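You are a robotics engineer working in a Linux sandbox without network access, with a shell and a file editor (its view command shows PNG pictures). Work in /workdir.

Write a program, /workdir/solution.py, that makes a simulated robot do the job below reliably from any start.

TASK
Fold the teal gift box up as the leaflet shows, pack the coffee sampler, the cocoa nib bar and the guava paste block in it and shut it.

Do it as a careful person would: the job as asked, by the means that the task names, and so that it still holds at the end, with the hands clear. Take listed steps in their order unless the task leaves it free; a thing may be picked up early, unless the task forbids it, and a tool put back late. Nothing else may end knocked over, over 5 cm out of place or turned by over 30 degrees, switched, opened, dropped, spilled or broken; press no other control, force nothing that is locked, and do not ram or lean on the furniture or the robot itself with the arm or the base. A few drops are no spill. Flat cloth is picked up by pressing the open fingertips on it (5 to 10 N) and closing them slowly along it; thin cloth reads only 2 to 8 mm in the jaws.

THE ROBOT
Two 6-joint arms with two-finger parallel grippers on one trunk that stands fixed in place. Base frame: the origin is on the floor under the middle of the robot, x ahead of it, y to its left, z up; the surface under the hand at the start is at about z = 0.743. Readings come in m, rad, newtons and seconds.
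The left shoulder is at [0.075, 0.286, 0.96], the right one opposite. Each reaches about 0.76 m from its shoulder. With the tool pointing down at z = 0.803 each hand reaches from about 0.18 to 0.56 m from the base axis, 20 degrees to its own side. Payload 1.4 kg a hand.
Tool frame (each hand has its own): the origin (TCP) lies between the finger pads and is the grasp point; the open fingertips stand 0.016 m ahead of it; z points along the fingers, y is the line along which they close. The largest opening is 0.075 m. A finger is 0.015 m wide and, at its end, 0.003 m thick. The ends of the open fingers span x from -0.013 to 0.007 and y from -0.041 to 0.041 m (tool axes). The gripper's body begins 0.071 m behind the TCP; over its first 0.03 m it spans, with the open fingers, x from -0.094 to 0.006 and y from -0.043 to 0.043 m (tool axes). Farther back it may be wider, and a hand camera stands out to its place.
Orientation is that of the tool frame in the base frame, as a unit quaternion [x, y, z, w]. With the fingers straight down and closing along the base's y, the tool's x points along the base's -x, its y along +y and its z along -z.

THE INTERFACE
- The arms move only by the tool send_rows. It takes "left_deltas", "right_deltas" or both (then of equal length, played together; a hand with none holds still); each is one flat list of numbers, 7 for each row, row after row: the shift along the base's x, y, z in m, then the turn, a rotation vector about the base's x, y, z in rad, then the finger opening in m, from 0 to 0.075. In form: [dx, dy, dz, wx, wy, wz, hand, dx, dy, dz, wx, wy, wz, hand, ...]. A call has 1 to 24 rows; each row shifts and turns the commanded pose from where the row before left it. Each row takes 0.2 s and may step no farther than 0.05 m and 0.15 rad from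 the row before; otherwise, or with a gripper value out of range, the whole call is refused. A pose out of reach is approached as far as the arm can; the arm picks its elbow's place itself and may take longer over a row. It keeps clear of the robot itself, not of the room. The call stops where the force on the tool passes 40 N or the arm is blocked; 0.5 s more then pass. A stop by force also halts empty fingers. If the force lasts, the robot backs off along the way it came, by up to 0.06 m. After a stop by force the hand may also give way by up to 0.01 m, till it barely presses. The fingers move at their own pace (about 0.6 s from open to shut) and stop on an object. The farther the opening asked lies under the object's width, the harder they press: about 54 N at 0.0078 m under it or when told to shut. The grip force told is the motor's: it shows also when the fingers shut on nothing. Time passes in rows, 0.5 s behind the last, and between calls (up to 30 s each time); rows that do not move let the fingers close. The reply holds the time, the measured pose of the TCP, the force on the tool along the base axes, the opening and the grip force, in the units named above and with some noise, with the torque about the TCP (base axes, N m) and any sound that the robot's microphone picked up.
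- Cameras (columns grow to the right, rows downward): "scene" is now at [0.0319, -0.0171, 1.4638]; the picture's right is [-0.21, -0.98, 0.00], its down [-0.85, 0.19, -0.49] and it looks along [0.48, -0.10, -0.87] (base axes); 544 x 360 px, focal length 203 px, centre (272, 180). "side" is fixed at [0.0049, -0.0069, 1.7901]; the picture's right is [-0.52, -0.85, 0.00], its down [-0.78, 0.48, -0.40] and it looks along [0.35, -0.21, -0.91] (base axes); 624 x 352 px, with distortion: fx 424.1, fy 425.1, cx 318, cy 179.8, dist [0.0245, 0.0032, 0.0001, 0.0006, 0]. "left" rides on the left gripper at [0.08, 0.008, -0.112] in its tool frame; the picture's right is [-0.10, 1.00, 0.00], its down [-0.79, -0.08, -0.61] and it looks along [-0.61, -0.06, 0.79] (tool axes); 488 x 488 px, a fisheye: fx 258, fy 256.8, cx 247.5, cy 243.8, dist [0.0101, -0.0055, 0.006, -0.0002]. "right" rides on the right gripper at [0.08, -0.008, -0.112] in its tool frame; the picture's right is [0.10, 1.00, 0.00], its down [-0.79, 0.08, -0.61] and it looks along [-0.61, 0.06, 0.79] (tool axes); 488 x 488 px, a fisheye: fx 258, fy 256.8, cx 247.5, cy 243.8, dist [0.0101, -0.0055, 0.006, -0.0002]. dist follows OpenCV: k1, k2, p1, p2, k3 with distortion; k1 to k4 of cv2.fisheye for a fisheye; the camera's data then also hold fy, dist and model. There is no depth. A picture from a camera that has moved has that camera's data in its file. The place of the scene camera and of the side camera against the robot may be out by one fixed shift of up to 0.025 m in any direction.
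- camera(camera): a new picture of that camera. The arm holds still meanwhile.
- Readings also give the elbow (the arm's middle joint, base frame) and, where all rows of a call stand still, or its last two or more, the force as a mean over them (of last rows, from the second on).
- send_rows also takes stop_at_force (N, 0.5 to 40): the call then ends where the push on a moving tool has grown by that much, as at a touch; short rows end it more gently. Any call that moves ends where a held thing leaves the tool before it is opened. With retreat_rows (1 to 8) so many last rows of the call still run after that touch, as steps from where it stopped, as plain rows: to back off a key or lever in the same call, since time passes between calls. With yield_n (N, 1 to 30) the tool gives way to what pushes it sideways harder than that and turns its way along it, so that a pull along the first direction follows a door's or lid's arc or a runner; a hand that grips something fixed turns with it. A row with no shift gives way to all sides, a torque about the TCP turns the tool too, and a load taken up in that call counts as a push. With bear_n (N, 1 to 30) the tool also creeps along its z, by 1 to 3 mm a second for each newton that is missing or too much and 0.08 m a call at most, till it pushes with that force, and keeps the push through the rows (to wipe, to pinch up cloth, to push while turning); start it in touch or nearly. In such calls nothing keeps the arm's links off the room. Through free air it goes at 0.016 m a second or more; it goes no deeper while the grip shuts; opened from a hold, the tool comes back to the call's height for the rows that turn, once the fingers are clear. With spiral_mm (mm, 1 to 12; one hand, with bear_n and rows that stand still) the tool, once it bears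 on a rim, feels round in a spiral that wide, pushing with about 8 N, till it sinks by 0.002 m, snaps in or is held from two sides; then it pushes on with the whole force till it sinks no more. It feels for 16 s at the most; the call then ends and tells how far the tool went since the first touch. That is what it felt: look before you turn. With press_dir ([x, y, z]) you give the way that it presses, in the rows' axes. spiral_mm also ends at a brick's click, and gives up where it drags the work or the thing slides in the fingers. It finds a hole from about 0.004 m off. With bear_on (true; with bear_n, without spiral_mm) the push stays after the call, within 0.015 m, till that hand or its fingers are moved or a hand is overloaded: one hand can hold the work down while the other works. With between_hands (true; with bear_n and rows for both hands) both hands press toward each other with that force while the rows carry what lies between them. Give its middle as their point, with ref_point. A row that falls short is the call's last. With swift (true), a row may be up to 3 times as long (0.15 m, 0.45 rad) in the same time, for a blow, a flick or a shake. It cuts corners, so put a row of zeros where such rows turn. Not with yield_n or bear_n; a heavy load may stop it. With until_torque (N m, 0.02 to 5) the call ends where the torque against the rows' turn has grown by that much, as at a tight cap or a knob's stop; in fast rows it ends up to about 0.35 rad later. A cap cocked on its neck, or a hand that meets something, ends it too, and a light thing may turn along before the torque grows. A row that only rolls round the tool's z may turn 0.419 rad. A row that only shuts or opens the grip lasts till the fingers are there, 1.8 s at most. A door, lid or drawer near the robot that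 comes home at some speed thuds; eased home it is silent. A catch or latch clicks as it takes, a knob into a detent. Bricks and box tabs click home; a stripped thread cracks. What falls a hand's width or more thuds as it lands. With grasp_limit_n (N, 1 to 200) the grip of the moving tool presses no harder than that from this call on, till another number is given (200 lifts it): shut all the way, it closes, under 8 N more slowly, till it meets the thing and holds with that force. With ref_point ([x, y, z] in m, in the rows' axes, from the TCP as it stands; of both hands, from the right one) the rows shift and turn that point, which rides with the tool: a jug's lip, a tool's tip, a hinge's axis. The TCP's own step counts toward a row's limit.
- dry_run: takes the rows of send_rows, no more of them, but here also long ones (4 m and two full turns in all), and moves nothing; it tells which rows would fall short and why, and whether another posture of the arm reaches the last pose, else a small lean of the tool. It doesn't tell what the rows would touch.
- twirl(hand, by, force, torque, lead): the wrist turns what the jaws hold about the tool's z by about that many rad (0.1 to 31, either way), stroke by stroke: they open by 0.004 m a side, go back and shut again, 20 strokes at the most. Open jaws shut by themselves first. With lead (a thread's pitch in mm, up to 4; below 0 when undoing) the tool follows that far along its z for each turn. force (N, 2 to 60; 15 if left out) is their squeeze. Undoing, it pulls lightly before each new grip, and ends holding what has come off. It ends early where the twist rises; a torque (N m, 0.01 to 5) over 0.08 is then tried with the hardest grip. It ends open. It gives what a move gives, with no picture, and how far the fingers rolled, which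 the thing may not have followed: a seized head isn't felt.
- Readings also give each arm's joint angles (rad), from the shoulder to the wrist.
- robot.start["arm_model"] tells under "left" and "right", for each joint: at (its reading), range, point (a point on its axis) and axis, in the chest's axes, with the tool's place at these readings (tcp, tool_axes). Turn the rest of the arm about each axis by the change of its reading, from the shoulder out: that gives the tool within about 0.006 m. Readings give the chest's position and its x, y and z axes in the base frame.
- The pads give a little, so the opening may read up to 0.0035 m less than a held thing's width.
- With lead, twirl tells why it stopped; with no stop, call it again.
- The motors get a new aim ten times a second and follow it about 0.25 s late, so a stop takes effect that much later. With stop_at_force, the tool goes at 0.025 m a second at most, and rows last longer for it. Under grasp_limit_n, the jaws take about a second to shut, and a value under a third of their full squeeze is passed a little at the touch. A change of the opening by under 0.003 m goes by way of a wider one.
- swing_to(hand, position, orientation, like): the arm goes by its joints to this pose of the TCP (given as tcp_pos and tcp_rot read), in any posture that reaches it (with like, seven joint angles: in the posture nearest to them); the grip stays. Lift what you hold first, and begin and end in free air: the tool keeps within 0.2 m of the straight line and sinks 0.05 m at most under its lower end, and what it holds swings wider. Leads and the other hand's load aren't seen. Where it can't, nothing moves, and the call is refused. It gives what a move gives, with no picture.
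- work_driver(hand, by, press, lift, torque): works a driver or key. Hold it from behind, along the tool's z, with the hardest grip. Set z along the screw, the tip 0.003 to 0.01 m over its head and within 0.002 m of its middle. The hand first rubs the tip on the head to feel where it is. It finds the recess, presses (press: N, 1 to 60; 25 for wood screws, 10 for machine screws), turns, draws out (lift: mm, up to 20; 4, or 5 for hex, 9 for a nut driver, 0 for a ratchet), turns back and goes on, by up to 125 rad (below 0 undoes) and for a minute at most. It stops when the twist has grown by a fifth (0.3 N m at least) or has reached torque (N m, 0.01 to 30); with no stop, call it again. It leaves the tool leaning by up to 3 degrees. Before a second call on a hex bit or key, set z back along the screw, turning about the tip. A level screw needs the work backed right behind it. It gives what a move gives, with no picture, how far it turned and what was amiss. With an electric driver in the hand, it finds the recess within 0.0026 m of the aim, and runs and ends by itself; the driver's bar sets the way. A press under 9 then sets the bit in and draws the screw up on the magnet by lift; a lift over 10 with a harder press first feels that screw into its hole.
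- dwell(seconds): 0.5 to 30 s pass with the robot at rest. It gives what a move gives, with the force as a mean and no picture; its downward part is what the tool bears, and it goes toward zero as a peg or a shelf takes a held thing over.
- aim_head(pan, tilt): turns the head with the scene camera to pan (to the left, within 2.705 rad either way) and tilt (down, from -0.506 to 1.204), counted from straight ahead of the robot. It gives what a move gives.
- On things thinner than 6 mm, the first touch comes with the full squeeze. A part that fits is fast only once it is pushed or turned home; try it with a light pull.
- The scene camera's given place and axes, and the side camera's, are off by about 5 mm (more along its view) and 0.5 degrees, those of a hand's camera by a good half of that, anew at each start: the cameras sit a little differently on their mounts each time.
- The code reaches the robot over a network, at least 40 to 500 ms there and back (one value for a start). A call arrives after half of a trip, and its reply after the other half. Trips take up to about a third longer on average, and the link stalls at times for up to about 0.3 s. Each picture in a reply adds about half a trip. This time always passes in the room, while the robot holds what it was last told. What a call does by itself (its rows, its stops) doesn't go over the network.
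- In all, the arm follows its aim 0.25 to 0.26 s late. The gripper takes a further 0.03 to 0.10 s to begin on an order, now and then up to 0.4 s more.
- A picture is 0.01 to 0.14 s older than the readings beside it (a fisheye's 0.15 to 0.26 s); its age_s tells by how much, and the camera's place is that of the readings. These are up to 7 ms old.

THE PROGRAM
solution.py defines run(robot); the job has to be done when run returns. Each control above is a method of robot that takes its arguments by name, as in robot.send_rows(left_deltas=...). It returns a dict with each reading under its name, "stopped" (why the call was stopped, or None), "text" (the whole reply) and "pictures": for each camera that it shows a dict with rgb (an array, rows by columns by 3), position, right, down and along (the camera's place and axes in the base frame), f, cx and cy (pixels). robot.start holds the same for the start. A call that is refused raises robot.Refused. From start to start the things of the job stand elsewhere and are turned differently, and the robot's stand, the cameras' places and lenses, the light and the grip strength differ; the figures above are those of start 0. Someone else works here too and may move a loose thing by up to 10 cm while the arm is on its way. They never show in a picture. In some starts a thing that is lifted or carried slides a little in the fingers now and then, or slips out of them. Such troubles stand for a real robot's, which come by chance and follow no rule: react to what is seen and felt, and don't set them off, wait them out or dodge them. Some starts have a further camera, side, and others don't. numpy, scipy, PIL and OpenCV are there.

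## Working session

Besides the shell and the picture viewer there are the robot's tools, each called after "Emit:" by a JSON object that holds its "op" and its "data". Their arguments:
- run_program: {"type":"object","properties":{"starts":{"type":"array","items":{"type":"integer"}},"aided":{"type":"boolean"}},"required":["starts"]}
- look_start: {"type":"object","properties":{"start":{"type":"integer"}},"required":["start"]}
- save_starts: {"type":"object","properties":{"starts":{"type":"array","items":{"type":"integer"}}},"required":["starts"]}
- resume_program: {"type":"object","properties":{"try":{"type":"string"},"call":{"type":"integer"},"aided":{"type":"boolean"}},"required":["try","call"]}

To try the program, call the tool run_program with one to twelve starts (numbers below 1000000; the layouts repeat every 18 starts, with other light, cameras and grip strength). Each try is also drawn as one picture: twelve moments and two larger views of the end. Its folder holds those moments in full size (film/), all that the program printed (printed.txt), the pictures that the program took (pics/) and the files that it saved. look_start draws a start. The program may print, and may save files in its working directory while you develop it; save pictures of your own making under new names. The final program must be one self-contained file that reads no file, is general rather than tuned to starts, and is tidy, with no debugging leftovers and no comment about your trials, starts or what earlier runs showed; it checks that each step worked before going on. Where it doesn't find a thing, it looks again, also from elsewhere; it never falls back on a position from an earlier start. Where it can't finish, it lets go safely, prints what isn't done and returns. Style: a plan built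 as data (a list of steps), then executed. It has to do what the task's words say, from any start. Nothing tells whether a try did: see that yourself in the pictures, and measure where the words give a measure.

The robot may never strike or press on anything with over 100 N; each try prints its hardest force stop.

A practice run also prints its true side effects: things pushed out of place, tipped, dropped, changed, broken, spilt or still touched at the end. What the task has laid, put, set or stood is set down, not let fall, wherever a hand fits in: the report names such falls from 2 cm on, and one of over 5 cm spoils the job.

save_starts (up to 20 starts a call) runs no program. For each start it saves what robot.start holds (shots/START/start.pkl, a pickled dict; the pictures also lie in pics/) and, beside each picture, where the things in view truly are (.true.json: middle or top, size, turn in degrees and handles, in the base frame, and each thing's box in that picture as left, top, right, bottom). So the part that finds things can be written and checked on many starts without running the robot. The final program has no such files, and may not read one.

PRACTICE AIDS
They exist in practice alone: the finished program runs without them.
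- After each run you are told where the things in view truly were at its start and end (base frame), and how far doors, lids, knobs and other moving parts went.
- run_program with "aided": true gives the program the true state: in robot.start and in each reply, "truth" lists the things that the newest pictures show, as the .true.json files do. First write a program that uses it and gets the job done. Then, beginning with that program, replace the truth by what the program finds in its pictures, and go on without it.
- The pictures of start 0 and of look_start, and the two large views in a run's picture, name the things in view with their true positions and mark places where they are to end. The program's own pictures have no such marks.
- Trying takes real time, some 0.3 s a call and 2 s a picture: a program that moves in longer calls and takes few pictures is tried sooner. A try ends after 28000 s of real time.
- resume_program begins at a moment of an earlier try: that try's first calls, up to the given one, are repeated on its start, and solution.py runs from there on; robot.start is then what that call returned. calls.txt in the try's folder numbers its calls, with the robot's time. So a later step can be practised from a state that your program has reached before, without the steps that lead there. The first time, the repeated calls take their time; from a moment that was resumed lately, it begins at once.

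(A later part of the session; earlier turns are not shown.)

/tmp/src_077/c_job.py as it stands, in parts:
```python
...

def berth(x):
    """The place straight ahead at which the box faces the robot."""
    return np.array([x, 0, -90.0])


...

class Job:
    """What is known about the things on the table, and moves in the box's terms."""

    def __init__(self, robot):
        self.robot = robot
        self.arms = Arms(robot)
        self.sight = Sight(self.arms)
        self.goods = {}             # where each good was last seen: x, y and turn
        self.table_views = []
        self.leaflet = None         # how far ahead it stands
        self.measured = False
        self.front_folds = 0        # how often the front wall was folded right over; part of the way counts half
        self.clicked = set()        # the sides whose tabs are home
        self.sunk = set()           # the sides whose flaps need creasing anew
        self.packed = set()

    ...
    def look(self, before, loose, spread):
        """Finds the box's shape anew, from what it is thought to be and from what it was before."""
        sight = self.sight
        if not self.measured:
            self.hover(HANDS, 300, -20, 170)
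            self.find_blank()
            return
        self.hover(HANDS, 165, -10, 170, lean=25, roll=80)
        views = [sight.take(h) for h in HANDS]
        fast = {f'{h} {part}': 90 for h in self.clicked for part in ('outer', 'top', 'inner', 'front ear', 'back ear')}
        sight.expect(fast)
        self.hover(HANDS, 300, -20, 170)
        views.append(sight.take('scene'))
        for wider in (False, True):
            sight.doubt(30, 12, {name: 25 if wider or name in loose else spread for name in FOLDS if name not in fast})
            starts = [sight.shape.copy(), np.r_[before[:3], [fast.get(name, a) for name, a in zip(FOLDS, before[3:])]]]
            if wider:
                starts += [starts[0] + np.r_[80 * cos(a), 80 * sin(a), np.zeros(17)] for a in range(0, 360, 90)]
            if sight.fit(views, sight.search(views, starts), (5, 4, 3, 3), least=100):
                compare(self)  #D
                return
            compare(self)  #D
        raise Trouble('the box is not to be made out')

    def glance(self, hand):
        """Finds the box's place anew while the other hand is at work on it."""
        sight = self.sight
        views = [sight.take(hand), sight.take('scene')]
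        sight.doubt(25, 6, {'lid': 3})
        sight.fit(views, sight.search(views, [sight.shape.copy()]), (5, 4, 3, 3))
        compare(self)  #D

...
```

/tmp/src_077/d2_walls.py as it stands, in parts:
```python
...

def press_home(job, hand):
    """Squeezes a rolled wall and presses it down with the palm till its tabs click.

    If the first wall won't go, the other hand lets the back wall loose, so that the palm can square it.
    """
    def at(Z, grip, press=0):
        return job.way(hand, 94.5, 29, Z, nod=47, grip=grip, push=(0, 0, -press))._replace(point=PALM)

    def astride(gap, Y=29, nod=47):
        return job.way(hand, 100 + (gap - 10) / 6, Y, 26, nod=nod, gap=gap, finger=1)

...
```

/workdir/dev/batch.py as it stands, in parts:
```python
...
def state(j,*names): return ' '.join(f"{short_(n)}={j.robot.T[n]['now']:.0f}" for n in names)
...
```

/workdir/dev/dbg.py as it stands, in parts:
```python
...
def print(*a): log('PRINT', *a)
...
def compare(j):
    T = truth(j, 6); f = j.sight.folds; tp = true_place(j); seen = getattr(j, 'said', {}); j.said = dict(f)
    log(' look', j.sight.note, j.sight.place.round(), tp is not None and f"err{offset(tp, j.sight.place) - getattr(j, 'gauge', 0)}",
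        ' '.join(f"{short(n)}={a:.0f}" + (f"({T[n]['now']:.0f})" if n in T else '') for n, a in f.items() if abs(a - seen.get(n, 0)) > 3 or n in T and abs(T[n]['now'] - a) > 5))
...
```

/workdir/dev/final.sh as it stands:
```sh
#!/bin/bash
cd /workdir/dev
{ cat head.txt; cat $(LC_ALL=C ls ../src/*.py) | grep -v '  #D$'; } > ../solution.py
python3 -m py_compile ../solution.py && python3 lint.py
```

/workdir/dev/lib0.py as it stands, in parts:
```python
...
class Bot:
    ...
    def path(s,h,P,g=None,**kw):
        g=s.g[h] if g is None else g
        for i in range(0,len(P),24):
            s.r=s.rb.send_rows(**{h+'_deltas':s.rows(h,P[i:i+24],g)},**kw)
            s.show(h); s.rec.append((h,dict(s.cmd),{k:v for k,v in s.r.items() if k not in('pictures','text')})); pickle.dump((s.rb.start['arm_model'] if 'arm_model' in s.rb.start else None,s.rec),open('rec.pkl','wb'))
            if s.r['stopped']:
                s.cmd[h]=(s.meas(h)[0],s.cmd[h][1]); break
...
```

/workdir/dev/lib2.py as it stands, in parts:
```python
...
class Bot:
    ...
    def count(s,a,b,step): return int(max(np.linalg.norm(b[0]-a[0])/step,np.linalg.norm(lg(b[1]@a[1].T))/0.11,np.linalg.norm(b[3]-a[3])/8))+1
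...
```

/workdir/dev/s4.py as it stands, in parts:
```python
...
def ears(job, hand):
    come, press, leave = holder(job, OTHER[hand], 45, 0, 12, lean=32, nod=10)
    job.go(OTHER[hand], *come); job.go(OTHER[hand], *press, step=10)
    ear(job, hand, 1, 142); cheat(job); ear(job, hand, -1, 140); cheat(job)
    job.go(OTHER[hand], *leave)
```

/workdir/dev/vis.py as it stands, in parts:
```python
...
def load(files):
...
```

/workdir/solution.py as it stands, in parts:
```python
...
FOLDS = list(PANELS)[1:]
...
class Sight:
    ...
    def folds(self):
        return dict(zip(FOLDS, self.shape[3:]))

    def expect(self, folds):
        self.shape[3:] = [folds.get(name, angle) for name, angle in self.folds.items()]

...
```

```bash
cd /workdir; sed -n '/^class Sight/,$p' src/b_see.py; sed -n 1,42p dev/dbg.py | cut -c1-220; sed -n 64,90p dev/dbg.py | cut -c1-220; grep -n "clicked" src/*.py
```

```text
class Sight:
    """Keeps the box's shape and the errors of the arms and cameras, as one Kalman filter."""

    PART = {'box': slice(0, 19), 'scene': slice(19, 25), 'left': slice(25, 47), 'right': slice(47, 69)}
    JITTER = [1.0] * 3 + [0.004] * 3

    def __init__(self, arms):
        self.arms = arms
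        self.state = np.r_[np.zeros(25), ARM_USUAL, ARM_USUAL]
        self.spread = np.diag(np.r_[np.ones(19), [13] * 3, [0.008] * 3, ARM_SPREAD, ARM_SPREAD]) ** 2
        self.shape, self.place = self.state[:19], self.state[:3]
        arms.errors = {h: self.state[self.PART[h]] for h in HANDS}

    @property
    def folds(self):
        return dict(zip(FOLDS, self.shape[3:]))

    def expect(self, folds):
        self.shape[3:] = [folds.get(name, angle) for name, angle in self.folds.items()]

    def take(self, camera):
        data, part = self.arms.robot.camera(camera=camera)['pictures'][camera], self.PART[camera]
        at, axes = np.array(data['position']) * 1e3, np.array([data['right'], data['down'], data['along']], float).T
        if camera == 'scene':
            def pose(state):
                return at + state[part][:3], turn(state[part][3:]) @ axes
        else:
            p, R = self.arms.reading(camera)
            q = inverse(camera, p, R)[0]
            torques = weight_torques(camera, q)

            def pose(state):
                e = state[part]
                p_true, R_true = true_pose(camera, q, e, torques)
                return p_true + R_true @ (R.T @ (at - p) + e[EYE_SHIFT]), R_true @ turn(e[EYE_TILT]) @ R.T @ axes
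        return View(data, pose, self.state)

    def doubt(self, mm, deg, folds):
        """Forgets how well the box's shape was known."""
        self.spread[:19] = self.spread[:, :19] = 0
        self.spread[:19, :19] = np.diag([mm, mm, deg, *[folds.get(name, 0.2) for name in FOLDS]]) ** 2

    def search(self, views, starts):
        """Climbs from each of some shapes to the one that agrees best with the views."""
        spread = np.sqrt(np.diag(self.spread)[:19])
        grain = np.array([1, 1, 0.5] + [1 if name in ('back', 'lid') else 2 for name in FOLDS])
        results = []
        for start in starts:
            def merit(shape):
                return CARD.agreement(views, shape) - 4 * np.log1p(((shape - start) / spread) ** 2).sum()

            shape, best = start, merit(start)
            for size, count in ((20, 0), (8, 2), (4, 1), (3, 8), (2, 1), (1, 1)):
                for i in np.flatnonzero((spread >= size * grain / 2)[:19 if count else 3]):
                    span = count if i > 2 and spread[i] > 10 else 1
                    for _ in range(6):
                        trials = [shape + np.eye(19)[i] * size * grain[i] * k for k in range(-span, span + 1) if k]
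                        trials = [np.r_[t[:3], np.clip(t[3:], *FOLD_RANGE)] for t in trials]
                        score, trial = max(((merit(t), t) for t in trials), key=lambda r: r[0])
                        if score <= best:
                            break
                        best, shape, span = score, trial, 1
            results.append((best, shape))
        return max(results, key=lambda r: r[0])[1]

    def fit(self, views, shape, reaches, learn=False, least=25):
        """Lays the edges of a shape on those in the views. False if too few of them fit."""
        n = len(self.state)
        usual = np.r_[self.state, np.zeros(6 * len(views))]
        prior = np.diag(np.r_[np.ones(n), np.tile(self.JITTER, len(views))] ** -2.0)
        prior[:n, :n] = np.linalg.inv(self.spread)
        state = np.r_[shape, usual[19:]]
        steering = []
        for v, view in enumerate(views):
            at, axes = view.pose(self.state)
            nudged = [view.pose(self.state + d) for d in np.eye(n) * 1e-4]
            H = np.array([np.r_[p - at, turn_of(R @ axes.T)] for p, R in nudged]).T / 1e-4
            steering.append(np.c_[H, np.eye(6, 6 * len(views), 6 * v)])
        for reach in reaches:
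            posed = CARD.posed(state[:19])
            moves = np.stack([CARD.posed(state[:19] + d)[2] - posed[2] for d in np.eye(19) * 0.01], 2) / 0.01
            rows = []
            for v, view in enumerate(views):
                (at, axes), jitter = view.pose(state[:n]), state[n + 6 * v:][:6]
                view.at, view.axes = at + jitter[:3], turn(jitter[3:]) @ axes
                points, pixels, normals, shows = CARD.seen(view, state[:19], posed)
                miss, weight = find_edges(view, pixels, normals, reach, reach > 6)
                slope = np.stack([((view.project(points, d) - pixels) * normals).sum(1) for d in np.eye(6) * 1e-4], 1) / 1e-4
                J = slope @ steering[v]
                J[:, :19] = -np.einsum('ni,nij->nj', slope[:, :3], moves)
                rows.append(np.c_[J, miss, weight * np.where(CARD.crease < 0, 1, 0.4)][shows & (weight > 0)])
            rows = np.vstack(rows)
            J, miss, trust, step = rows[:, :-2], rows[:, -2], rows[:, -1], np.zeros(len(state))
            for _ in range(6):
                weight = 0.5 * trust / (1 + ((miss - J @ step) / max(reach / 4, 0.8)) ** 2) ** 2
                information = J.T @ (J * weight[:, None]) + prior
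                step = np.linalg.solve(information, J.T @ (weight * miss) - prior @ (state - usual))
            state = state + step
        good = trust @ (np.abs(miss - J @ step) < 1)
        self.note = (round(good), round(good / (trust.sum() + 1e-9), 2), round(CARD.agreement(views, state[:19])))  #D
        if good < least or good < 0.55 * trust.sum():
            return False
        keep = n if learn else 19
        self.state[:keep] = state[:keep]
        if learn:
            self.spread = np.linalg.inv(information)[:n, :n]
        return True


import pickle, base64, zlib, traceback, sys
np.set_printoptions(precision=1, suppress=True, linewidth=220, legacy='1.25')
_LOG = []
def log(*a):
    if not _LOG: _LOG.append(open('log.txt', 'w'))
    _LOG[0].write(' '.join(str(x) for x in a) + '\n'); _LOG[0].flush()
def print(*a): log('PRINT', *a)
def key(n): return n.replace('teal gift box ', '').replace(' wall top', ' top').replace(' wall', '').replace('lid wing', 'wing').replace(' flap', '')
def short(n): return ''.join(w[0] for w in n.split()).upper() if ' ' in n else n
class Spy:
    def __init__(s, robot, n0=0):
        s.rb = robot; s.start = robot.start; s.Refused = robot.Refused; s.last = dict(robot.start); s.n = n0; s.k = 0; s.tag = ''; s.job = None; s.T = {}; s.stage = ''; s.prev = {}
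    def __getattr__(s, name):
        def call(**k):
            s.n += 1
            r = getattr(s.rb, name)(**k); s.last = {**s.last, **r}
            for t in r.get('truth') or []: s.T[key(t['name'])] = dict(t, n=s.n)
            if name == 'camera':
                s.k += 1; c = k['camera']; d = dict(s.last); d['pictures'] = {c: r['pictures'][c]}
                if s.job: d['state'] = s.job.sight.state.copy(); d['spread'] = np.float32(s.job.sight.spread)
                pickle.dump(d, open(f'shot{s.k:03d}_{s.tag or s.stage}_{c}.pkl', 'wb'))
            else:
                note = [l[:110] for l in r['text'].split('\n') if l and not l.startswith(('time', 'left_', 'right_', 'chest', 'head', 'left joints', 'right joints', 'stops so far'))]
                if note: log(f"  !{s.n} t={s.last['time']:.0f}", *note)
            return r
        return call
def truth(j, age=0): return {n: t for n, t in j.robot.T.items() if t['n'] >= j.robot.n - age}
def true_place(j):
    b = j.robot.T.get('teal gift box'); return b and np.array([b['centre'][0] * 1e3, b['centre'][1] * 1e3, b['yaw']])
def true_good(j, n):
    b = j.robot.T.get(n); return b and f"true{np.array([*np.array(b['centre']) * 1e3 - [0, 0, 743], b['yaw']]).astype(int)}" + (f"tilt{b['tilt']}" if b['tilt'] else '')
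def changed(j):
    out = []
    for n, t in sorted(truth(j).items()):
        if 'now' in t and abs(t['now'] - j.robot.prev.get(n, 0)) > 2.5: out.append(f"{short(n)}={t['now']:.0f}"); j.robot.prev[n] = t['now']
    return ' '.join(out)
def rep(j, tag='', hand=None, finger=0):
    b = j.robot.T.get('teal gift box')
    pos = f"{hand[0]}{j.tip(hand, finger).round().astype(int)} g{j.arms.opening(hand):.0f} F{(frame(j.sight.place)[1].T @ j.robot.last[hand + '_force']).round().astype(int)}" if hand else ''
    log(f"  {j.robot.n} {tag}", pos, b and f"box{true_place(j).astype(int)}" + (f" tilt{b['tilt']} z{b['centre'][2]}" if b['tilt'] else ''), changed(j))
def save(j, name, index):
    a = j.arms; d = {k: v for k, v in j.__dict__.items() if k not in ('robot', 'arms', 'sight', 'table_views')}
    st = dict(n=j.robot.n, index=index, job=d, state=j.sight.state, spread=j.sight.spread, sent=a.sent, joints=a.joints, slack=a.slack, way={h: tuple(w) for h, w in a.way.items()}, reply={k: v for k, v in j.robot.last.it
    pickle.dump(st, open(f'state_{name}.pkl', 'wb'))
def announce(j, step):
    i = PLAN.index(step); j.count = getattr(j, 'count', {}); j.count[i] = j.count.get(i, 0) + 1; name = f'{i}{"abcdefghijklmnopqrstuvwxyzABCDEFG"[j.count[i] - 1]}'; j.robot.stage = name
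    log(f"== {name} {step.aim} call {j.robot.n} t={j.robot.last['time']:.0f}"); save(j, name, i)
STATE = None; LAST = 99
def run(robot):
    spy = Spy(robot); st = STATE and pickle.loads(zlib.decompress(base64.b64decode(STATE[min(STATE, key=lambda t: abs(t - robot.start['time']))])))
    if st: spy.start = {**st['reply'], **robot.start}; spy.last = dict(spy.start); spy.n = st['n']
    j = Job(spy); spy.job = j; first = 0
    if st:
        j.__dict__.update(st['job']); j.count = {}; j.sight.state[:] = st['state']; j.sight.spread = st['spread']; a = j.arms; first = st['index']
        a.sent, a.joints, a.slack, a.way = st['sent'], st['joints'], st['slack'], {h: Way(*w) for h, w in st['way'].items()}
    try:
        for step in PLAN[first:LAST + 1]: perform(j, step)
        log('FINISHED')
        if LAST + 1 < len(PLAN): announce(j, PLAN[LAST + 1])
    except Exception as e:
        log('EXC', repr(e)[:150], [f'{f.name}:{f.lineno}' for f in traceback.extract_tb(e.__traceback__)][1:])
    log('end t=', j.robot.last['time'])
def walls(j, hand):
    T = truth(j); log('     ', ' '.join(f"{short(n)}={T[n]['now']:.0f}" for n in ('front', 'back', 'lid', *[f'{hand} {p}' for p in ('front ear', 'back ear', 'outer', 'top', 'inner', 'wing')]) if n in T))
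def VARIANT(j, *vs):
    v = vs[int(abs(j.robot.start['left_tcp_pos'][0]) * 1e4 + abs(j.robot.start['right_tcp_pos'][1]) * 1e4 + .5) % len(vs)]; log('  variant', v); return v
src/c_job.py:30:        self.clicked = set()        # the sides whose tabs are home
src/c_job.py:106:        fast = {f'{h} {part}': 90 for h in self.clicked for part in ('outer', 'top', 'inner', 'front ear', 'back ear')}
src/d1_goods.py:25:    middle = job.sight.place[1] if job.clicked else 0
src/d1_goods.py:26:    return (SIDE[hand] * (middle - corners[:, 1])).min() - (160 if job.clicked else 175)
src/d1_goods.py:40:            overlap = max(-room_to_box(job, hand, ways[:3]), 0) if goal is None or job.clicked else 0
src/d2_walls.py:404:            if job.arms.heard == heard and not job.clicked:
src/d2_walls.py:426:    if job.clicked:
src/d2_walls.py:438:            job.clicked.add(hand)
src/d2_walls.py:439:        elif not job.clicked:
src/d2_walls.py:443:        way = drawn_back(job.arms.way[h], 0)._replace(grip=40 if hand in job.clicked or h == other else 75)
src/e_plan.py:69:    *[Step(f'roll the {hand} side wall over the ears', partial(side_wall, hand=hand), lambda job, hand=hand: hand in job.clicked, 7,
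```

```bash
cd /workdir; python3 - <<'E'
def R(f,a,b):
    s=open(f).read(); assert s.count(a)==1,(f,a,s.count(a)); open(f,'w').write(s.replace(a,b))
c='src/c_job.py'
R(c,'''class Job:
''','''def with_walls_home(shape, hands):
    """A shape of the box in which these side walls are rolled over their ears."""
    home = {f'{h} {part}' for h in hands for part in SIDE_PARTS}
    return np.r_[shape[:3], [90 if name in home else angle for name, angle in zip(FOLDS, shape[3:])]]


class Job:
''')
R(c,'''def berth(x):
''','''SIDE_PARTS = ('outer', 'top', 'inner', 'front ear', 'back ear')


def berth(x):
''')
R(c,'''        self.sunk = set() ''','''        self.pressed = set()        # the sides that were pressed down since the last look
        self.sunk = set() ''')
R(c,'''        fast = {f'{h} {part}': 90 for h in self.clicked for part in ('outer', 'top', 'inner', 'front ear', 'back ear')}
        sight.expect(fast)
''','''        fast = {f'{h} {part}' for h in self.clicked for part in SIDE_PARTS}
        unheard, self.pressed = self.pressed - self.clicked, set()
        sight.shape[:] = with_walls_home(sight.shape, self.clicked)
''')
R(c,'''            starts = [sight.shape.copy(), np.r_[before[:3], [fast.get(name, a) for name, a in zip(FOLDS, before[3:])]]]
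''','''            starts = [sight.shape.copy(), with_walls_home(before, self.clicked)]
            starts += [with_walls_home(sight.shape, [h]) for h in unheard]
''')
R(c,'''least=100):
                compare(self)  #D
''','''least=100):
                compare(self)  #D
                self.clicked |= set(filter(self.stays_in, unheard))
''')
R(c,'''    def glance(self, hand):
''','''    def stays_in(self, hand):
        """Whether a side wall stands rolled in by itself, which it only does if its tabs have caught."""
        outer, top, inner = (self.sight.folds[f'{hand} {part}'] for part in SIDE_PARTS[:3])
        return outer > 78 and top + inner > 150

    def glance(self, hand):
''')
R('src/d2_walls.py','''        press_home(job, hand)
    finally:''','''        press_home(job, hand)
        job.pressed.add(hand)
    finally:''')
E
cd dev; ./final.sh | tail -8; cp ../solution.py /tmp/cand_079.py; cp /tmp/solution_077.py ../solution.py
cat > looktest.py <<'E'
import sys,glob,pickle,re,os,time
os.environ['OMP_NUM_THREADS']=os.environ['OPENBLAS_NUM_THREADS']='1'
sys.path.insert(0,'/tmp'); import cand_079 as S, numpy as np, cv2
cv2.setNumThreads(1)
def key(n): return n.replace('teal gift box ', '').replace(' wall top', ' top').replace(' wall', '')
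def one(a):
    d,tag,hand=a
    fs=sorted(glob.glob(f'{d}/shot*_{tag}_*.pkl'))[-3:]
    shots={f.split('_')[-1][:-4]:pickle.load(open(f,'rb')) for f in fs}
    st=pickle.load(open(f'{d}/state_{tag}.pkl','rb'))
    class Rb:
        start=shots['left']
        def camera(s,camera):
            job.arms.reply=shots[camera]; return shots[camera]
    job=S.Job(Rb()); job.measured=True; job.hover=lambda *a,**k:None
    job.sight.state[:]=shots['left']['state']; job.sight.spread=np.float64(shots['left']['spread'])
    job.sight.expect({f'{hand} outer':55,f'{hand} top':45,f'{hand} inner':60})
    job.clicked={'right'} if hand=='left' else set(); job.pressed={hand}
    before=st['state'][:19].copy(); before[:3]=job.sight.place
    T={key(t['name']):t.get('now') for s in shots.values() for t in s['truth']}
    try: job.look(before,[f'{hand} {p}' for p in('outer','top','inner')]+['front','back'],3)
    except S.Trouble as e: return f'{d[-11:]} {tag} TROUBLE'
    true=[T.get(f'{hand} {p}') for p in('outer','top','inner')]
    ok=(hand in job.clicked)==((true[0] or 0)>80)
    return f"{d[-11:]} {tag} {'ok ' if ok else 'BAD'} home={hand in job.clicked} est={[round(job.sight.folds[f'{hand} {p}']) for p in('outer','top','inner')]} true={true}"
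cases=[]
for d,tags in {'074_start64':'18a 18b 18c','074_start65':'18a 18b','074_start66':'18a 18b','075_start72':'18a 18b 19a','075_start84':'18a 18b','075_start86':'18a','075_start87':'18a','076_start96':'18a 18c 18e 19a',
               **{f'076_start{n}':'18a 19a' for n in (90,91,94,95,97,99,102,104,105,107)}}.items():
    cases+=[('/workdir/runs/'+d,t,'right' if t[:2]=='18' else 'left') for t in tags.split() if os.path.exists(f'/workdir/runs/{d}/state_{t}.pkl')]
from multiprocessing import Pool
t=time.time()
with Pool(os.cpu_count()) as p:
    for r in p.imap(one,cases): print(r,flush=True)
print(time.time()-t, os.cpu_count())
E
timeout 200 python3 looktest.py
```

```text
unused look spread
unused look fast
unused calibrate place
unused calibrate at
unused calibrate how
unused best_hold spot
unused free_spots wide
1838 lines, longest 141 False False False 0
074_start64 18a ok  home=False est=[41, 39, 57] true=[40.3, 37.4, 58.2]
074_start64 18b ok  home=False est=[45, 49, 65] true=[45.2, 43.3, 68.9]
074_start64 18c ok  home=False est=[41, 39, 51] true=[40.3, 30.6, 59.8]
074_start65 18a ok  home=False est=[41, 39, 50] true=[40.3, 30.4, 59.1]
074_start65 18b ok  home=False est=[41, 42, 55] true=[40.4, 34.3, 63.1]
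074_start66 18a ok  home=False est=[41, 33, 55] true=[40.3, 30.8, 57.8]
074_start66 18b ok  home=False est=[49, 57, 54] true=[50.4, 41.7, 71.2]
075_start72 18a ok  home=False est=[41, 40, 47] true=[40.1, 30.8, 56.8]
075_start72 18b ok  home=True est=[91, 94, 98] true=[89.6, 89.8, 89.5]
075_start72 19a ok  home=False est=[11, 0, 29] true=[11.2, 0.6, 24.2]
075_start84 18a ok  home=False est=[49, 45, 64] true=[51.0, 38.5, 68.2]
075_start84 18b ok  home=False est=[51, 44, 64] true=[51.3, 38.3, 68.8]
075_start86 18a ok  home=False est=[40, 37, 56] true=[40.2, 34.9, 58.5]
075_start87 18a ok  home=False est=[41, 39, 46] true=[40.0, 27.6, 57.8]
076_start96 18a ok  home=False est=[41, 41, 46] true=[40.4, 32.2, 55.1]
076_start96 18c ok  home=False est=[50, 50, 61] true=[51.8, 39.2, 71.3]
076_start96 18e BAD home=False est=[89, 62, 66] true=[89.6, 89.5, 89.9]
076_start96 19a ok  home=True est=[89, 92, 100] true=[89.6, 89.8, 89.5]
076_start90 18a ok  home=True est=[96, 83, 93] true=[89.6, 80.1, 99.2]
076_start90 19a ok  home=True est=[90, 79, 97] true=[89.6, 91.0, 88.4]
076_start91 18a ok  home=True est=[89, 79, 101] true=[89.5, 90.8, 88.5]
076_start91 19a ok  home=True est=[90, 71, 95] true=[89.6, 89.8, 89.6]
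076_start94 18a ok  home=True est=[90, 79, 89] true=[89.6, 90.8, 88.5]
076_start94 19a ok  home=True est=[92, 87, 88] true=[89.6, 82.4, 96.9]
076_start95 18a ok  home=True est=[90, 74, 97] true=[89.6, 82.9, 96.4]
076_start95 19a ok  home=True est=[89, 85, 106] true=[89.6, 90.7, 88.7]
076_start97 18a ok  home=True est=[90, 93, 99] true=[89.6, 82.6, 96.7]
076_start97 19a ok  home=True est=[94, 92, 99] true=[89.6, 91.4, 88.0]
076_start99 18a ok  home=True est=[89, 83, 110] true=[89.6, 90.6, 88.7]
076_start99 19a ok  home=True est=[90, 87, 99] true=[89.6, 90.3, 89.1]
76_start102 18a BAD home=False est=[89, 70, 63] true=[89.6, 87.3, 92.0]
76_start102 19a ok  home=True est=[88, 90, 103] true=[89.6, 90.3, 89.1]
76_start104 18a ok  home=True est=[89, 78, 107] true=[89.6, 90.7, 88.7]
76_start104 19a ok  home=True est=[89, 88, 98] true=[89.6, 90.7, 88.7]
76_start105 18a ok  home=True est=[87, 84, 109] true=[89.6, 81.4, 97.9]
76_start105 19a BAD home=False est=[95, 48, 64] true=[89.6, 90.6, 88.7]
76_start107 18a ok  home=True est=[89, 79, 96] true=[89.6, 93.1, 86.3]
76_start107 19a ok  home=True est=[89, 81, 97] true=[89.6, 90.6, 88.8]
87.32128429412842 2
```

```bash
cd /workdir; python3 - <<'E'
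def R(f,a,b):
    s=open(f).read(); assert s.count(a)==1,(f,a,s.count(a)); open(f,'w').write(s.replace(a,b))
c='src/c_job.py'
R(c,'''        """Whether a side wall stands rolled in by itself, which it only does if its tabs have caught."""
        outer, top, inner = (self.sight.folds[f'{hand} {part}'] for part in SIDE_PARTS[:3])
        return outer > 78 and top + inner > 150
''','''        """Whether a rolled side wall stays upright by itself; it springs out again unless its tabs have caught."""
        return self.sight.folds[f'{hand} outer'] > 80
''')
R(c,'''        """Finds the box's shape anew, from what it is thought to be and from what it was before."""
''','''        """Finds the box's shape anew, from what it is thought to be and from what it was before.

        A side wall that was pressed down without a click counts as home if it is seen to stay in.
        """
''')
E
cd dev; ./final.sh | tail -1; cp ../solution.py /tmp/cand_079.py; timeout 200 python3 looktest.py | awk '{print $3,$4}' | sort | uniq -c; diff /tmp/solution_077.py ../solution.py; cd ..; python3 -c "import solution; print(len(solution.PLAN),'steps')"; grep -c "truth\|#D\|open(" solution.py; cp -r src /tmp/src_079
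```

```text
1840 lines, longest 141 False False False 0
      1  
     15 ok home=False
     23 ok home=True
722a723,725
> SIDE_PARTS = ('outer', 'top', 'inner', 'front ear', 'back ear')
> 
> 
735a739,744
> def with_walls_home(shape, hands):
>     """A shape of the box in which these side walls are rolled over their ears."""
>     home = {f'{h} {part}' for h in hands for part in SIDE_PARTS}
>     return np.r_[shape[:3], [90 if name in home else angle for name, angle in zip(FOLDS, shape[3:])]]
> 
> 
748a758
>         self.pressed = set()        # the sides that were pressed down since the last look
816c826,829
<         """Finds the box's shape anew, from what it is thought to be and from what it was before."""
---
>         """Finds the box's shape anew, from what it is thought to be and from what it was before.
> 
>         A side wall that was pressed down without a click counts as home if it is seen to stay in.
>         """
824,825c837,839
<         fast = {f'{h} {part}': 90 for h in self.clicked for part in ('outer', 'top', 'inner', 'front ear', 'back ear')}
<         sight.expect(fast)
---
>         fast = {f'{h} {part}' for h in self.clicked for part in SIDE_PARTS}
>         unheard, self.pressed = self.pressed - self.clicked, set()
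>         sight.shape[:] = with_walls_home(sight.shape, self.clicked)
830c844,845
<             starts = [sight.shape.copy(), np.r_[before[:3], [fast.get(name, a) for name, a in zip(FOLDS, before[3:])]]]
---
>             starts = [sight.shape.copy(), with_walls_home(before, self.clicked)]
>             starts += [with_walls_home(sight.shape, [h]) for h in unheard]
833a849
>                 self.clicked |= set(filter(self.stays_in, unheard))
836a853,856
>     def stays_in(self, hand):
>         """Whether a rolled side wall stays upright by itself; it springs out again unless its tabs have caught."""
>         return self.sight.folds[f'{hand} outer'] > 80
> 
1517a1538
>         job.pressed.add(hand)
28 steps
0
```

Emit:
{"op": "run_program", "data": {"starts": [2016,2017,2019,2021,2022,2024,2025,2028,2030,2031,2032,2033]}}

```text
start 2016: the program ran to its end; ended at 1632 s after 811 calls; force stops 1, the hardest at 40 N; side effects: none; picture: runs/079_start2016/film.png
truly, at the start (base frame, m): teal gift box middle [0.292, -0.061, 0.744], turned -117.0 degrees; coffee sampler middle [0.227, 0.172, 0.753], turned 57.0 degrees; teal gift box inside top [0.295, -0.063, 0.746], turned -117.0 degrees; cocoa nib bar middle [0.474, 0.234, 0.751], turned -112.0 degrees; guava paste block middle [0.447, -0.566, 0.751], turned -110.0 degrees; teal gift box right back ear middle [0.318, -0.212, 0.744], turned to 0.0 degrees (shut 90.0, open 0.0); teal gift box left wall top middle [0.368, 0.088, 0.744], turned to 0.0 degrees (shut 90.0, open 0.0); teal gift box left outer wall middle [0.352, 0.056, 0.744], turned to 0.0 degrees (shut 90.0, open 0.0); teal gift box left front ear middle [0.265, 0.09, 0.744], turned to -0.0 degrees (shut 90.0, open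 0.0); teal gift box left inner wall middle [0.384, 0.119, 0.744], turned to 0.0 degrees (shut 90.0, open 0.0); teal gift box right lid wing middle [0.408, -0.245, 0.744], turned to 0.0 degrees (shut 90.0, open 0.0); teal gift box right outer wall middle [0.232, -0.177, 0.744], turned to 0.0 degrees (shut 90.0, open 0.0); teal gift box right wall top middle [0.216, -0.209, 0.744], turned to 0.0 degrees (shut 90.0, open 0.0); teal gift box right inner wall middle [0.2, -0.241, 0.744], turned to 0.0 degrees (shut 90.0, open 0.0); teal gift box back wall middle [0.376, -0.104, 0.744], turned to -0.0 degrees (shut 90.0, open 0.0); teal gift box left back ear middle [0.43, 0.006, 0.744], turned to 0.0 degrees (shut 90.0, open 0.0)
truly, at the end (base frame, m): teal gift box middle [0.383, 0.005, 0.744], turned -89.0 degrees; coffee sampler middle [0.386, 0.057, 0.756], turned 93.0 degrees; teal gift box inside top [0.387, 0.005, 0.746], turned -89.0 degrees; guava paste block middle [0.39, -0.05, 0.754], turned -92.0 degrees; teal gift box left wall top middle [0.381, 0.1, 0.809], turned to 90.9 degrees (shut 90.0, open 0.0); teal gift box right wall top middle [0.385, -0.09, 0.809], turned to 91.3 degrees (shut 90.0, open 0.0); teal gift box left outer wall middle [0.38, 0.103, 0.777], turned to 89.6 degrees (shut 90.0, open 0.0); teal gift box left front ear middle [0.346, 0.099, 0.776], turned to 89.5 degrees (shut 90.0, open 0.0); teal gift box left inner wall middle [0.381, 0.096, 0.777], turned to 88.5 degrees (shut 90.0, open 0.0); teal gift box left lid wing middle [0.381, 0.092, 0.783], turned to 90.3 degrees (shut 90.0, open 0.0); teal gift box left back ear middle [0.414, 0.101, 0.775], turned to 89.6 degrees (shut 90.0, open 0.0); teal gift box right outer wall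 middle [0.386, -0.094, 0.777], turned to 89.6 degrees (shut 90.0, open 0.0); teal gift box right front ear middle [0.351, -0.091, 0.776], turned to 89.5 degrees (shut 90.0, open 0.0); teal gift box right inner wall middle [0.385, -0.086, 0.777], turned to 88.1 degrees (shut 90.0, open 0.0); teal gift box right lid wing middle [0.386, -0.082, 0.783], turned to 89.1 degrees (shut 90.0, open 0.0); teal gift box right back ear middle [0.419, -0.089, 0.775], turned to 89.6 degrees (shut 90.0, open 0.0)
truly, parts that move: teal gift box right back ear turns from 90 (shut) to 0 (open) degrees: 0 at the start, -2.8 to 158.7 on the way, 89.6 at the end; teal gift box left wall top turns from 90 (shut) to 0 (open) degrees: 0 at the start, -0.8 to 98.2 on the way, 90.9 at the end; teal gift box left outer wall turns from 90 (shut) to 0 (open) degrees: 0 at the start, -0.1 to 90.5 on the way, 89.6 at the end; teal gift box left front ear turns from 90 (shut) to 0 (open) degrees: -0 at the start, -18.3 to 171.6 on the way, 89.5 at the end; teal gift box left inner wall turns from 90 (shut) to 0 (open) degrees: 0 at the start, 0 to 109.9 on the way, 88.5 at the end; teal gift box right lid wing turns from 90 (shut) to 0 (open) degrees: 0 at the start, -1.6 to 156.7 on the way, 89.1 at the end; teal gift box right outer wall turns from 90 (shut) to 0 (open) degrees: 0 at the start, -1.1 to 90.6 on the way, 89.6 at the end; teal gift box right wall top turns from 90 (shut) to 0 (open) degrees: 0 at the start, -0.3 to 98.8 on the way, 91.3 at the end
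Now: find the things on the table
Now: lay the coffee sampler ready
Now: lay the cocoa nib bar ready
Now: slide the blank in front of the robot
Now: measure the blank
Now: start the left side flap
Now: start the right side flap
Now: start the right side flap
Now: start the back wall
Now: start the back wall
Now: start the back wall
Now: start the front wall
Now: start the front wall
Now: start the front wall
Now: start the front wall
Now: fold the front wall up
  trouble: stopped in row 4 (left hand): the force on the tool passed its limit at 40 N (the readings are from after the stop); the commanded pose is now the measured one
Now: fold the front wall up
Now: fold the back wall up
Now: fold the left back ear in
Now: fold the right back ear in
Now: fold the left front ear in
Now: fold the right front ear in
Now: crease the left side flap
Now: crease the right side flap
Now: roll the right side wall over the ears
Now: roll the left side wall over the ears
Now: pack the coffee sampler
Now: pack the cocoa nib bar
Now: pack the guava paste block
Now: fold the tuck
Now: start the wings
Now: fold the left wing in
Now: fold the right wing in
Now: shut the lid
The box is folded, packed and shut.

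start 2017: the program ran to its end; ended at 1898 s after 816 calls; force stops 0; side effects: none; picture: runs/079_start2017/film.png
truly, at the start (base frame, m): teal gift box middle [0.248, 0.086, 0.744], turned -88.0 degrees; coffee sampler middle [0.475, 0.316, 0.753], turned 89.0 degrees; teal gift box inside top [0.252, 0.086, 0.746], turned -88.0 degrees; cocoa nib bar middle [0.464, 0.45, 0.751], turned -178.0 degrees; guava paste block middle [0.45, -0.203, 0.751], turned 27.0 degrees; teal gift box left inner wall middle [0.241, 0.288, 0.744], turned to 0.0 degrees (shut 90.0, open 0.0); teal gift box left wall top middle [0.242, 0.253, 0.744], turned to 0.0 degrees (shut 90.0, open 0.0); teal gift box right outer wall middle [0.253, -0.045, 0.744], turned to 0.0 degrees (shut 90.0, open 0.0); teal gift box right back ear middle [0.345, -0.033, 0.744], turned to 0.0 degrees (shut 90.0, open 0.0); teal gift box left outer wall middle [0.244, 0.217, 0.744], turned to 0.0 degrees (shut 90.0, open 0.0); teal gift box right wall top middle [0.254, -0.081, 0.744], turned to 0.0 degrees (shut 90.0, open 0.0); teal gift box left back ear middle [0.337, 0.211, 0.744], turned to 0.0 degrees (shut 90.0, open 0.0); teal gift box back wall middle [0.342, 0.089, 0.744], turned to -0.0 degrees (shut 90.0, open 0.0); teal gift box right inner wall middle [0.255, -0.116, 0.744], turned to 0.0 degrees (shut 90.0, open 0.0); teal gift box right front ear middle [0.16, -0.04, 0.744], turned to -0.0 degrees (shut 90.0, open 0.0); teal gift box front wall middle [0.155, 0.083, 0.744], turned to 0.0 degrees (shut 90.0, open 0.0)
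truly, at the end (base frame, m): teal gift box middle [0.377, 0.006, 0.744], turned -87.0 degrees; coffee sampler middle [0.377, 0.059, 0.756], turned 93.0 degrees; guava paste block middle [0.386, -0.047, 0.754], turned 89.0 degrees; teal gift box left wall top middle [0.372, 0.101, 0.809], turned to 90.7 degrees (shut 90.0, open 0.0); teal gift box right wall top middle [0.381, -0.089, 0.809], turned to 91.0 degrees (shut 90.0, open 0.0); teal gift box left outer wall middle [0.372, 0.104, 0.777], turned to 89.6 degrees (shut 90.0, open 0.0); teal gift box left front ear middle [0.336, 0.099, 0.778], turned to 89.5 degrees (shut 90.0, open 0.0); teal gift box left inner wall middle [0.372, 0.097, 0.777], turned to 88.6 degrees (shut 90.0, open 0.0); teal gift box left lid wing middle [0.373, 0.093, 0.783], turned to 90.1 degrees (shut 90.0, open 0.0); teal gift box left back ear middle [0.406, 0.103, 0.775], turned to 89.6 degrees (shut 90.0, open 0.0); teal gift box right front ear middle [0.345, -0.091, 0.778], turned to 89.5 degrees (shut 90.0, open 0.0); teal gift box right outer wall middle [0.382, -0.092, 0.777], turned to 89.6 degrees (shut 90.0, open 0.0); teal gift box right inner wall middle [0.381, -0.085, 0.777], turned to 88.4 degrees (shut 90.0, open 0.0); teal gift box lid middle [0.377, 0.006, 0.807], turned to 91.0 degrees (shut 90.0, open 0.0); teal gift box tuck flap middle [0.318, 0.003, 0.776], turned to 88.5 degrees (shut 90.0, open 0.0); teal gift box front wall middle [0.313, 0.003, 0.777], turned to 85.8 degrees (shut 90.0, open 0.0)
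truly, parts that move: teal gift box left inner wall turns from 90 (shut) to 0 (open) degrees: 0 at the start, 0 to 108.8 on the way, 88.6 at the end; teal gift box left wall top turns from 90 (shut) to 0 (open) degrees: 0 at the start, -0.9 to 97.9 on the way, 90.7 at the end; teal gift box right outer wall turns from 90 (shut) to 0 (open) degrees: 0 at the start, -0.2 to 91.3 on the way, 89.6 at the end; teal gift box right back ear turns from 90 (shut) to 0 (open) degrees: 0 at the start, -1.7 to 154 on the way, 89.5 at the end; teal gift box left outer wall turns from 90 (shut) to 0 (open) degrees: 0 at the start, -0.1 to 90.4 on the way, 89.6 at the end; teal gift box right wall top turns from 90 (shut) to 0 (open) degrees: 0 at the start, -0.8 to 96.1 on the way, 91 at the end; teal gift box left back ear turns from 90 (shut) to 0 (open) degrees: 0 at the start, -2.5 to 150.5 on the way, 89.6 at the end; teal gift box back wall turns from 90 (shut) to 0 (open) degrees: -0 at the start, -0 to 91.2 on the way, 91.2 at the end
Now: find the things on the table
Now: lay the coffee sampler ready
Now: lay the guava paste block ready
Now: slide the blank in front of the robot
Now: measure the blank
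Now: start the left side flap
Now: start the right side flap
Now: start the back wall
Now: start the back wall
Now: start the back wall
Now: start the back wall
Now: start the back wall
Now: start the front wall
Now: start the front wall
Now: start the front wall
Now: start the front wall
Now: start the front wall
Now: start the front wall
Now: start the front wall
Now: fold the front wall up
Now: fold the back wall up
Now: fold the left back ear in
Now: fold the right back ear in
Now: fold the left front ear in
Now: fold the right front ear in
Now: crease the left side flap
Now: crease the right side flap
Now: roll the right side wall over the ears
Now: roll the left side wall over the ears
Now: pack the coffee sampler
Now: pack the cocoa nib bar
Now: pack the guava paste block
Now: fold the tuck
Now: start the wings
Now: fold the left wing in
Now: fold the right wing in
Now: shut the lid
The box is folded, packed and shut.

start 2019: the program ran to its end; ended at 1630 s after 848 calls; force stops 0; side effects: none; picture: runs/079_start2019/film.png
truly, at the start (base frame, m): teal gift box middle [0.289, -0.123, 0.744], turned -72.0 degrees; coffee sampler middle [0.252, 0.208, 0.753], turned 72.0 degrees; teal gift box inside top [0.293, -0.122, 0.746], turned -72.0 degrees; cocoa nib bar middle [0.404, 0.147, 0.751], turned 98.0 degrees; guava paste block middle [0.321, -0.471, 0.751], turned 154.0 degrees; teal gift box right outer wall middle [0.33, -0.248, 0.744], turned to 0.0 degrees (shut 90.0, open 0.0); teal gift box left wall top middle [0.237, 0.035, 0.744], turned to 0.0 degrees (shut 90.0, open 0.0); teal gift box left outer wall middle [0.248, 0.001, 0.744], turned to 0.0 degrees (shut 90.0, open 0.0); teal gift box left inner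 wall middle [0.226, 0.069, 0.744], turned to 0.0 degrees (shut 90.0, open 0.0); teal gift box right wall top middle [0.341, -0.282, 0.744], turned to 0.0 degrees (shut 90.0, open 0.0); teal gift box left back ear middle [0.339, 0.022, 0.744], turned to 0.0 degrees (shut 90.0, open 0.0); teal gift box right front ear middle [0.239, -0.268, 0.744], turned to -0.0 degrees (shut 90.0, open 0.0); teal gift box right inner wall middle [0.352, -0.315, 0.744], turned to 0.0 degrees (shut 90.0, open 0.0); teal gift box right back ear middle [0.416, -0.21, 0.744], turned to 0.0 degrees (shut 90.0, open 0.0); teal gift box left front ear middle [0.163, -0.036, 0.744], turned to -0.0 degrees (shut 90.0, open 0.0); teal gift box front wall middle [0.2, -0.152, 0.744], turned to 0.0 degrees (shut 90.0, open 0.0)
truly, at the end (base frame, m): teal gift box middle [0.38, -0.001, 0.744], turned -88.0 degrees; coffee sampler middle [0.39, 0.048, 0.756], turned 92.0 degrees; teal gift box inside top [0.384, -0.001, 0.746], turned -88.0 degrees; guava paste block middle [0.387, -0.056, 0.754], turned -92.0 degrees; teal gift box left wall top middle [0.378, 0.094, 0.81], turned to 90.2 degrees (shut 90.0, open 0.0); teal gift box right wall top middle [0.383, -0.096, 0.81], turned to 83.6 degrees (shut 90.0, open 0.0); teal gift box left outer wall middle [0.378, 0.098, 0.777], turned to 89.6 degrees (shut 90.0, open 0.0); teal gift box left front ear middle [0.342, 0.093, 0.777], turned to 89.6 degrees (shut 90.0, open 0.0); teal gift box left inner wall middle [0.378, 0.091, 0.777], turned to 89.1 degrees (shut 90.0, open 0.0); teal gift box left lid wing middle [0.378, 0.086, 0.783], turned to 90.1 degrees (shut 90.0, open 0.0); teal gift box right outer wall middle [0.383, -0.099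, 0.777], turned to 89.6 degrees (shut 90.0, open 0.0); teal gift box left back ear middle [0.411, 0.095, 0.775], turned to 89.6 degrees (shut 90.0, open 0.0); teal gift box right inner wall middle [0.383, -0.092, 0.778], turned to 95.8 degrees (shut 90.0, open 0.0); teal gift box right lid wing middle [0.383, -0.087, 0.783], turned to 91.0 degrees (shut 90.0, open 0.0); teal gift box lid middle [0.381, -0.001, 0.807], turned to 91.0 degrees (shut 90.0, open 0.0); teal gift box tuck flap middle [0.321, -0.002, 0.776], turned to 88.5 degrees (shut 90.0, open 0.0)
truly, parts that move: teal gift box right outer wall turns from 90 (shut) to 0 (open) degrees: 0 at the start, -0.5 to 90.7 on the way, 89.6 at the end; teal gift box left wall top turns from 90 (shut) to 0 (open) degrees: 0 at the start, -1.3 to 97.6 on the way, 90.2 at the end; teal gift box left outer wall turns from 90 (shut) to 0 (open) degrees: 0 at the start, -0.1 to 90.5 on the way, 89.6 at the end; teal gift box left inner wall turns from 90 (shut) to 0 (open) degrees: 0 at the start, -0.5 to 111.2 on the way, 89.1 at the end; teal gift box right wall top turns from 90 (shut) to 0 (open) degrees: 0 at the start, -0.7 to 97.2 on the way, 83.6 at the end; teal gift box left back ear turns from 90 (shut) to 0 (open) degrees: 0 at the start, -2.8 to 151.3 on the way, 89.6 at the end; teal gift box right front ear turns from 90 (shut) to 0 (open) degrees: -0 at the start, -16.6 to 172 on the way, 89.6 at the end; teal gift box right inner wall turns from 90 (shut) to 0 (open) degrees: 0 at the start, -0.2 to 110.4 on the way, 95.8 at the end
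Now: find the things on the table
Now: lay the coffee sampler ready
Now: lay the cocoa nib bar ready
Now: slide the blank in front of the robot
Now: measure the blank
Now: start the left side flap
Now: start the left side flap
Now: start the left side flap
Now: start the right side flap
Now: start the right side flap
Now: start the back wall
Now: start the back wall
Now: start the back wall
Now: start the back wall
Now: start the back wall
Now: start the front wall
Now: start the front wall
Now: start the front wall
Now: start the front wall
Now: fold the front wall up
Now: fold the back wall up
Now: fold the left back ear in
Now: fold the right back ear in
Now: fold the left front ear in
Now: fold the right front ear in
Now: crease the left side flap
Now: crease the right side flap
Now: roll the right side wall over the ears
Now: roll the left side wall over the ears
Now: pack the coffee sampler
Now: pack the cocoa nib bar
Now: pack the guava paste block
Now: fold the tuck
Now: start the wings
Now: fold the left wing in
Now: fold the right wing in
Now: shut the lid
The box is folded, packed and shut.

start 2021: the program ran to its end; ended at 1136 s after 527 calls; force stops 0; side effects: none; picture: runs/079_start2021/film.png
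truly, at the start (base frame, m): teal gift box middle [0.333, -0.039, 0.744], turned -77.0 degrees; coffee sampler middle [0.297, 0.297, 0.753], turned 82.0 degrees; teal gift box inside top [0.337, -0.038, 0.746], turned -77.0 degrees; cocoa nib bar middle [0.559, 0.209, 0.751], turned 137.0 degrees; guava paste block middle [0.296, -0.336, 0.751], turned 175.0 degrees; teal gift box right outer wall middle [0.364, -0.166, 0.744], turned to 0.0 degrees (shut 90.0, open 0.0); teal gift box right front ear middle [0.272, -0.179, 0.744], turned to -0.0 degrees (shut 90.0, open 0.0); teal gift box front wall middle [0.242, -0.06, 0.744], turned to 0.0 degrees (shut 90.0, open 0.0); teal gift box right wall top middle [0.372, -0.201, 0.744], turned to 0.0 degrees (shut 90.0, open 0.0); teal gift box right back ear middle [0.452, -0.136, 0.744], turned to 0.0 degrees (shut 90.0, open 0.0); teal gift box back wall middle [0.425, -0.017, 0.744], turned to -0.0 degrees (shut 90.0, open 0.0); teal gift box right inner wall middle [0.38, -0.235, 0.744], turned to 0.0 degrees (shut 90.0, open 0.0); teal gift box left inner wall middle [0.286, 0.158, 0.744], turned to 0.0 degrees (shut 90.0, open 0.0); teal gift box left wall top middle [0.294, 0.124, 0.744], turned to 0.0 degrees (shut 90.0, open 0.0); teal gift box left front ear middle [0.214, 0.059, 0.744], turned to -0.0 degrees (shut 90.0, open 0.0); teal gift box left outer wall middle [0.303, 0.089, 0.744], turned to 0.0 degrees (shut 90.0, open 0.0)
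truly, at the end (base frame, m): teal gift box middle [0.448, -0.016, 0.744], turned -83.0 degrees; coffee sampler middle [0.371, 0.376, 0.753], turned 89.0 degrees; teal gift box inside top [0.452, -0.016, 0.746], turned -83.0 degrees; cocoa nib bar middle [0.495, 0.377, 0.751], turned 90.0 degrees; guava paste block middle [0.37, -0.377, 0.751], turned -91.0 degrees; teal gift box left inner wall middle [0.43, 0.14, 0.827], turned to 25.4 degrees (shut 90.0, open 0.0); teal gift box left wall top middle [0.431, 0.128, 0.794], turned to 1.1 degrees (shut 90.0, open 0.0); teal gift box left lid wing middle [0.505, 0.102, 0.87], turned to 1.1 degrees (shut 90.0, open 0.0); teal gift box right wall top middle [0.46, -0.111, 0.81], turned to 85.2 degrees (shut 90.0, open 0.0); teal gift box right lid wing middle [0.532, -0.118, 0.87], turned to -0.1 degrees (shut 90.0, open 0.0); teal gift box left outer wall middle [0.434, 0.104, 0.768], turned to 46.4 degrees (shut 90.0, open 0.0); teal gift box right front ear middle [0.425, -0.115, 0.776], turned to 89.5 degrees (shut 90.0, open 0.0); teal gift box right outer wall middle [0.46, -0.114, 0.777], turned to 89.6 degrees (shut 90.0, open 0.0); teal gift box right inner wall middle [0.459, -0.107, 0.778], turned to 94.1 degrees (shut 90.0, open 0.0); teal gift box left back ear middle [0.473, 0.085, 0.777], turned to 84.1 degrees (shut 90.0, open 0.0); teal gift box left front ear middle [0.403, 0.071, 0.776], turned to 95.3 degrees (shut 90.0, open 0.0)
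truly, parts that move: teal gift box right outer wall turns from 90 (shut) to 0 (open) degrees: 0 at the start, -1.2 to 90.9 on the way, 89.6 at the end; teal gift box right front ear turns from 90 (shut) to 0 (open) degrees: -0 at the start, -15.3 to 172 on the way, 89.5 at the end; teal gift box front wall turns from 90 (shut) to 0 (open) degrees: 0 at the start, 0 to 143.5 on the way, 88.5 at the end; teal gift box right wall top turns from 90 (shut) to 0 (open) degrees: 0 at the start, -1.2 to 97.6 on the way, 85.2 at the end; teal gift box right back ear turns from 90 (shut) to 0 (open) degrees: 0 at the start, -7.5 to 150.8 on the way, 89.5 at the end; teal gift box back wall turns from 90 (shut) to 0 (open) degrees: -0 at the start, -0 to 86.4 on the way, 86.4 at the end; teal gift box right inner wall turns from 90 (shut) to 0 (open) degrees: 0 at the start, -0.2 to 108.6 on the way, 94.1 at the end; teal gift box left inner wall turns from 90 (shut) to 0 (open) degrees: 0 at the start, 0 to 51.3 on the way, 25.4 at the end
Now: find the things on the table
Now: lay the coffee sampler ready
Now: lay the cocoa nib bar ready
Now: lay the guava paste block ready
Now: slide the blank in front of the robot
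Now: measure the blank
Now: start the left side flap
Now: start the left side flap
Now: start the right side flap
Now: start the right side flap
Now: start the back wall
Now: start the front wall
Now: start the front wall
Now: start the front wall
Now: start the front wall
Now: fold the front wall up
Now: fold the back wall up
Now: fold the left back ear in
Now: fold the right back ear in
Now: fold the left front ear in
Now: fold the right front ear in
Now: crease the left side flap
Now: crease the right side flap
Now: roll the right side wall over the ears
Now: roll the left side wall over the ears
  trouble: the hand missed the front wall
  trouble while letting go: the left hand fell short
Stopped at "roll the left side wall over the ears": the right hand fell short. Not done: roll the left side wall over the ears; pack the coffee sampler; pack the cocoa nib bar; pack the guava paste block; fold the tuck; start the wings; fold the left wing in; fold the right wing in; shut the lid

start 2022: the program ran to its end; ended at 1587 s after 755 calls; force stops 0; side effects: none; picture: runs/079_start2022/film.png
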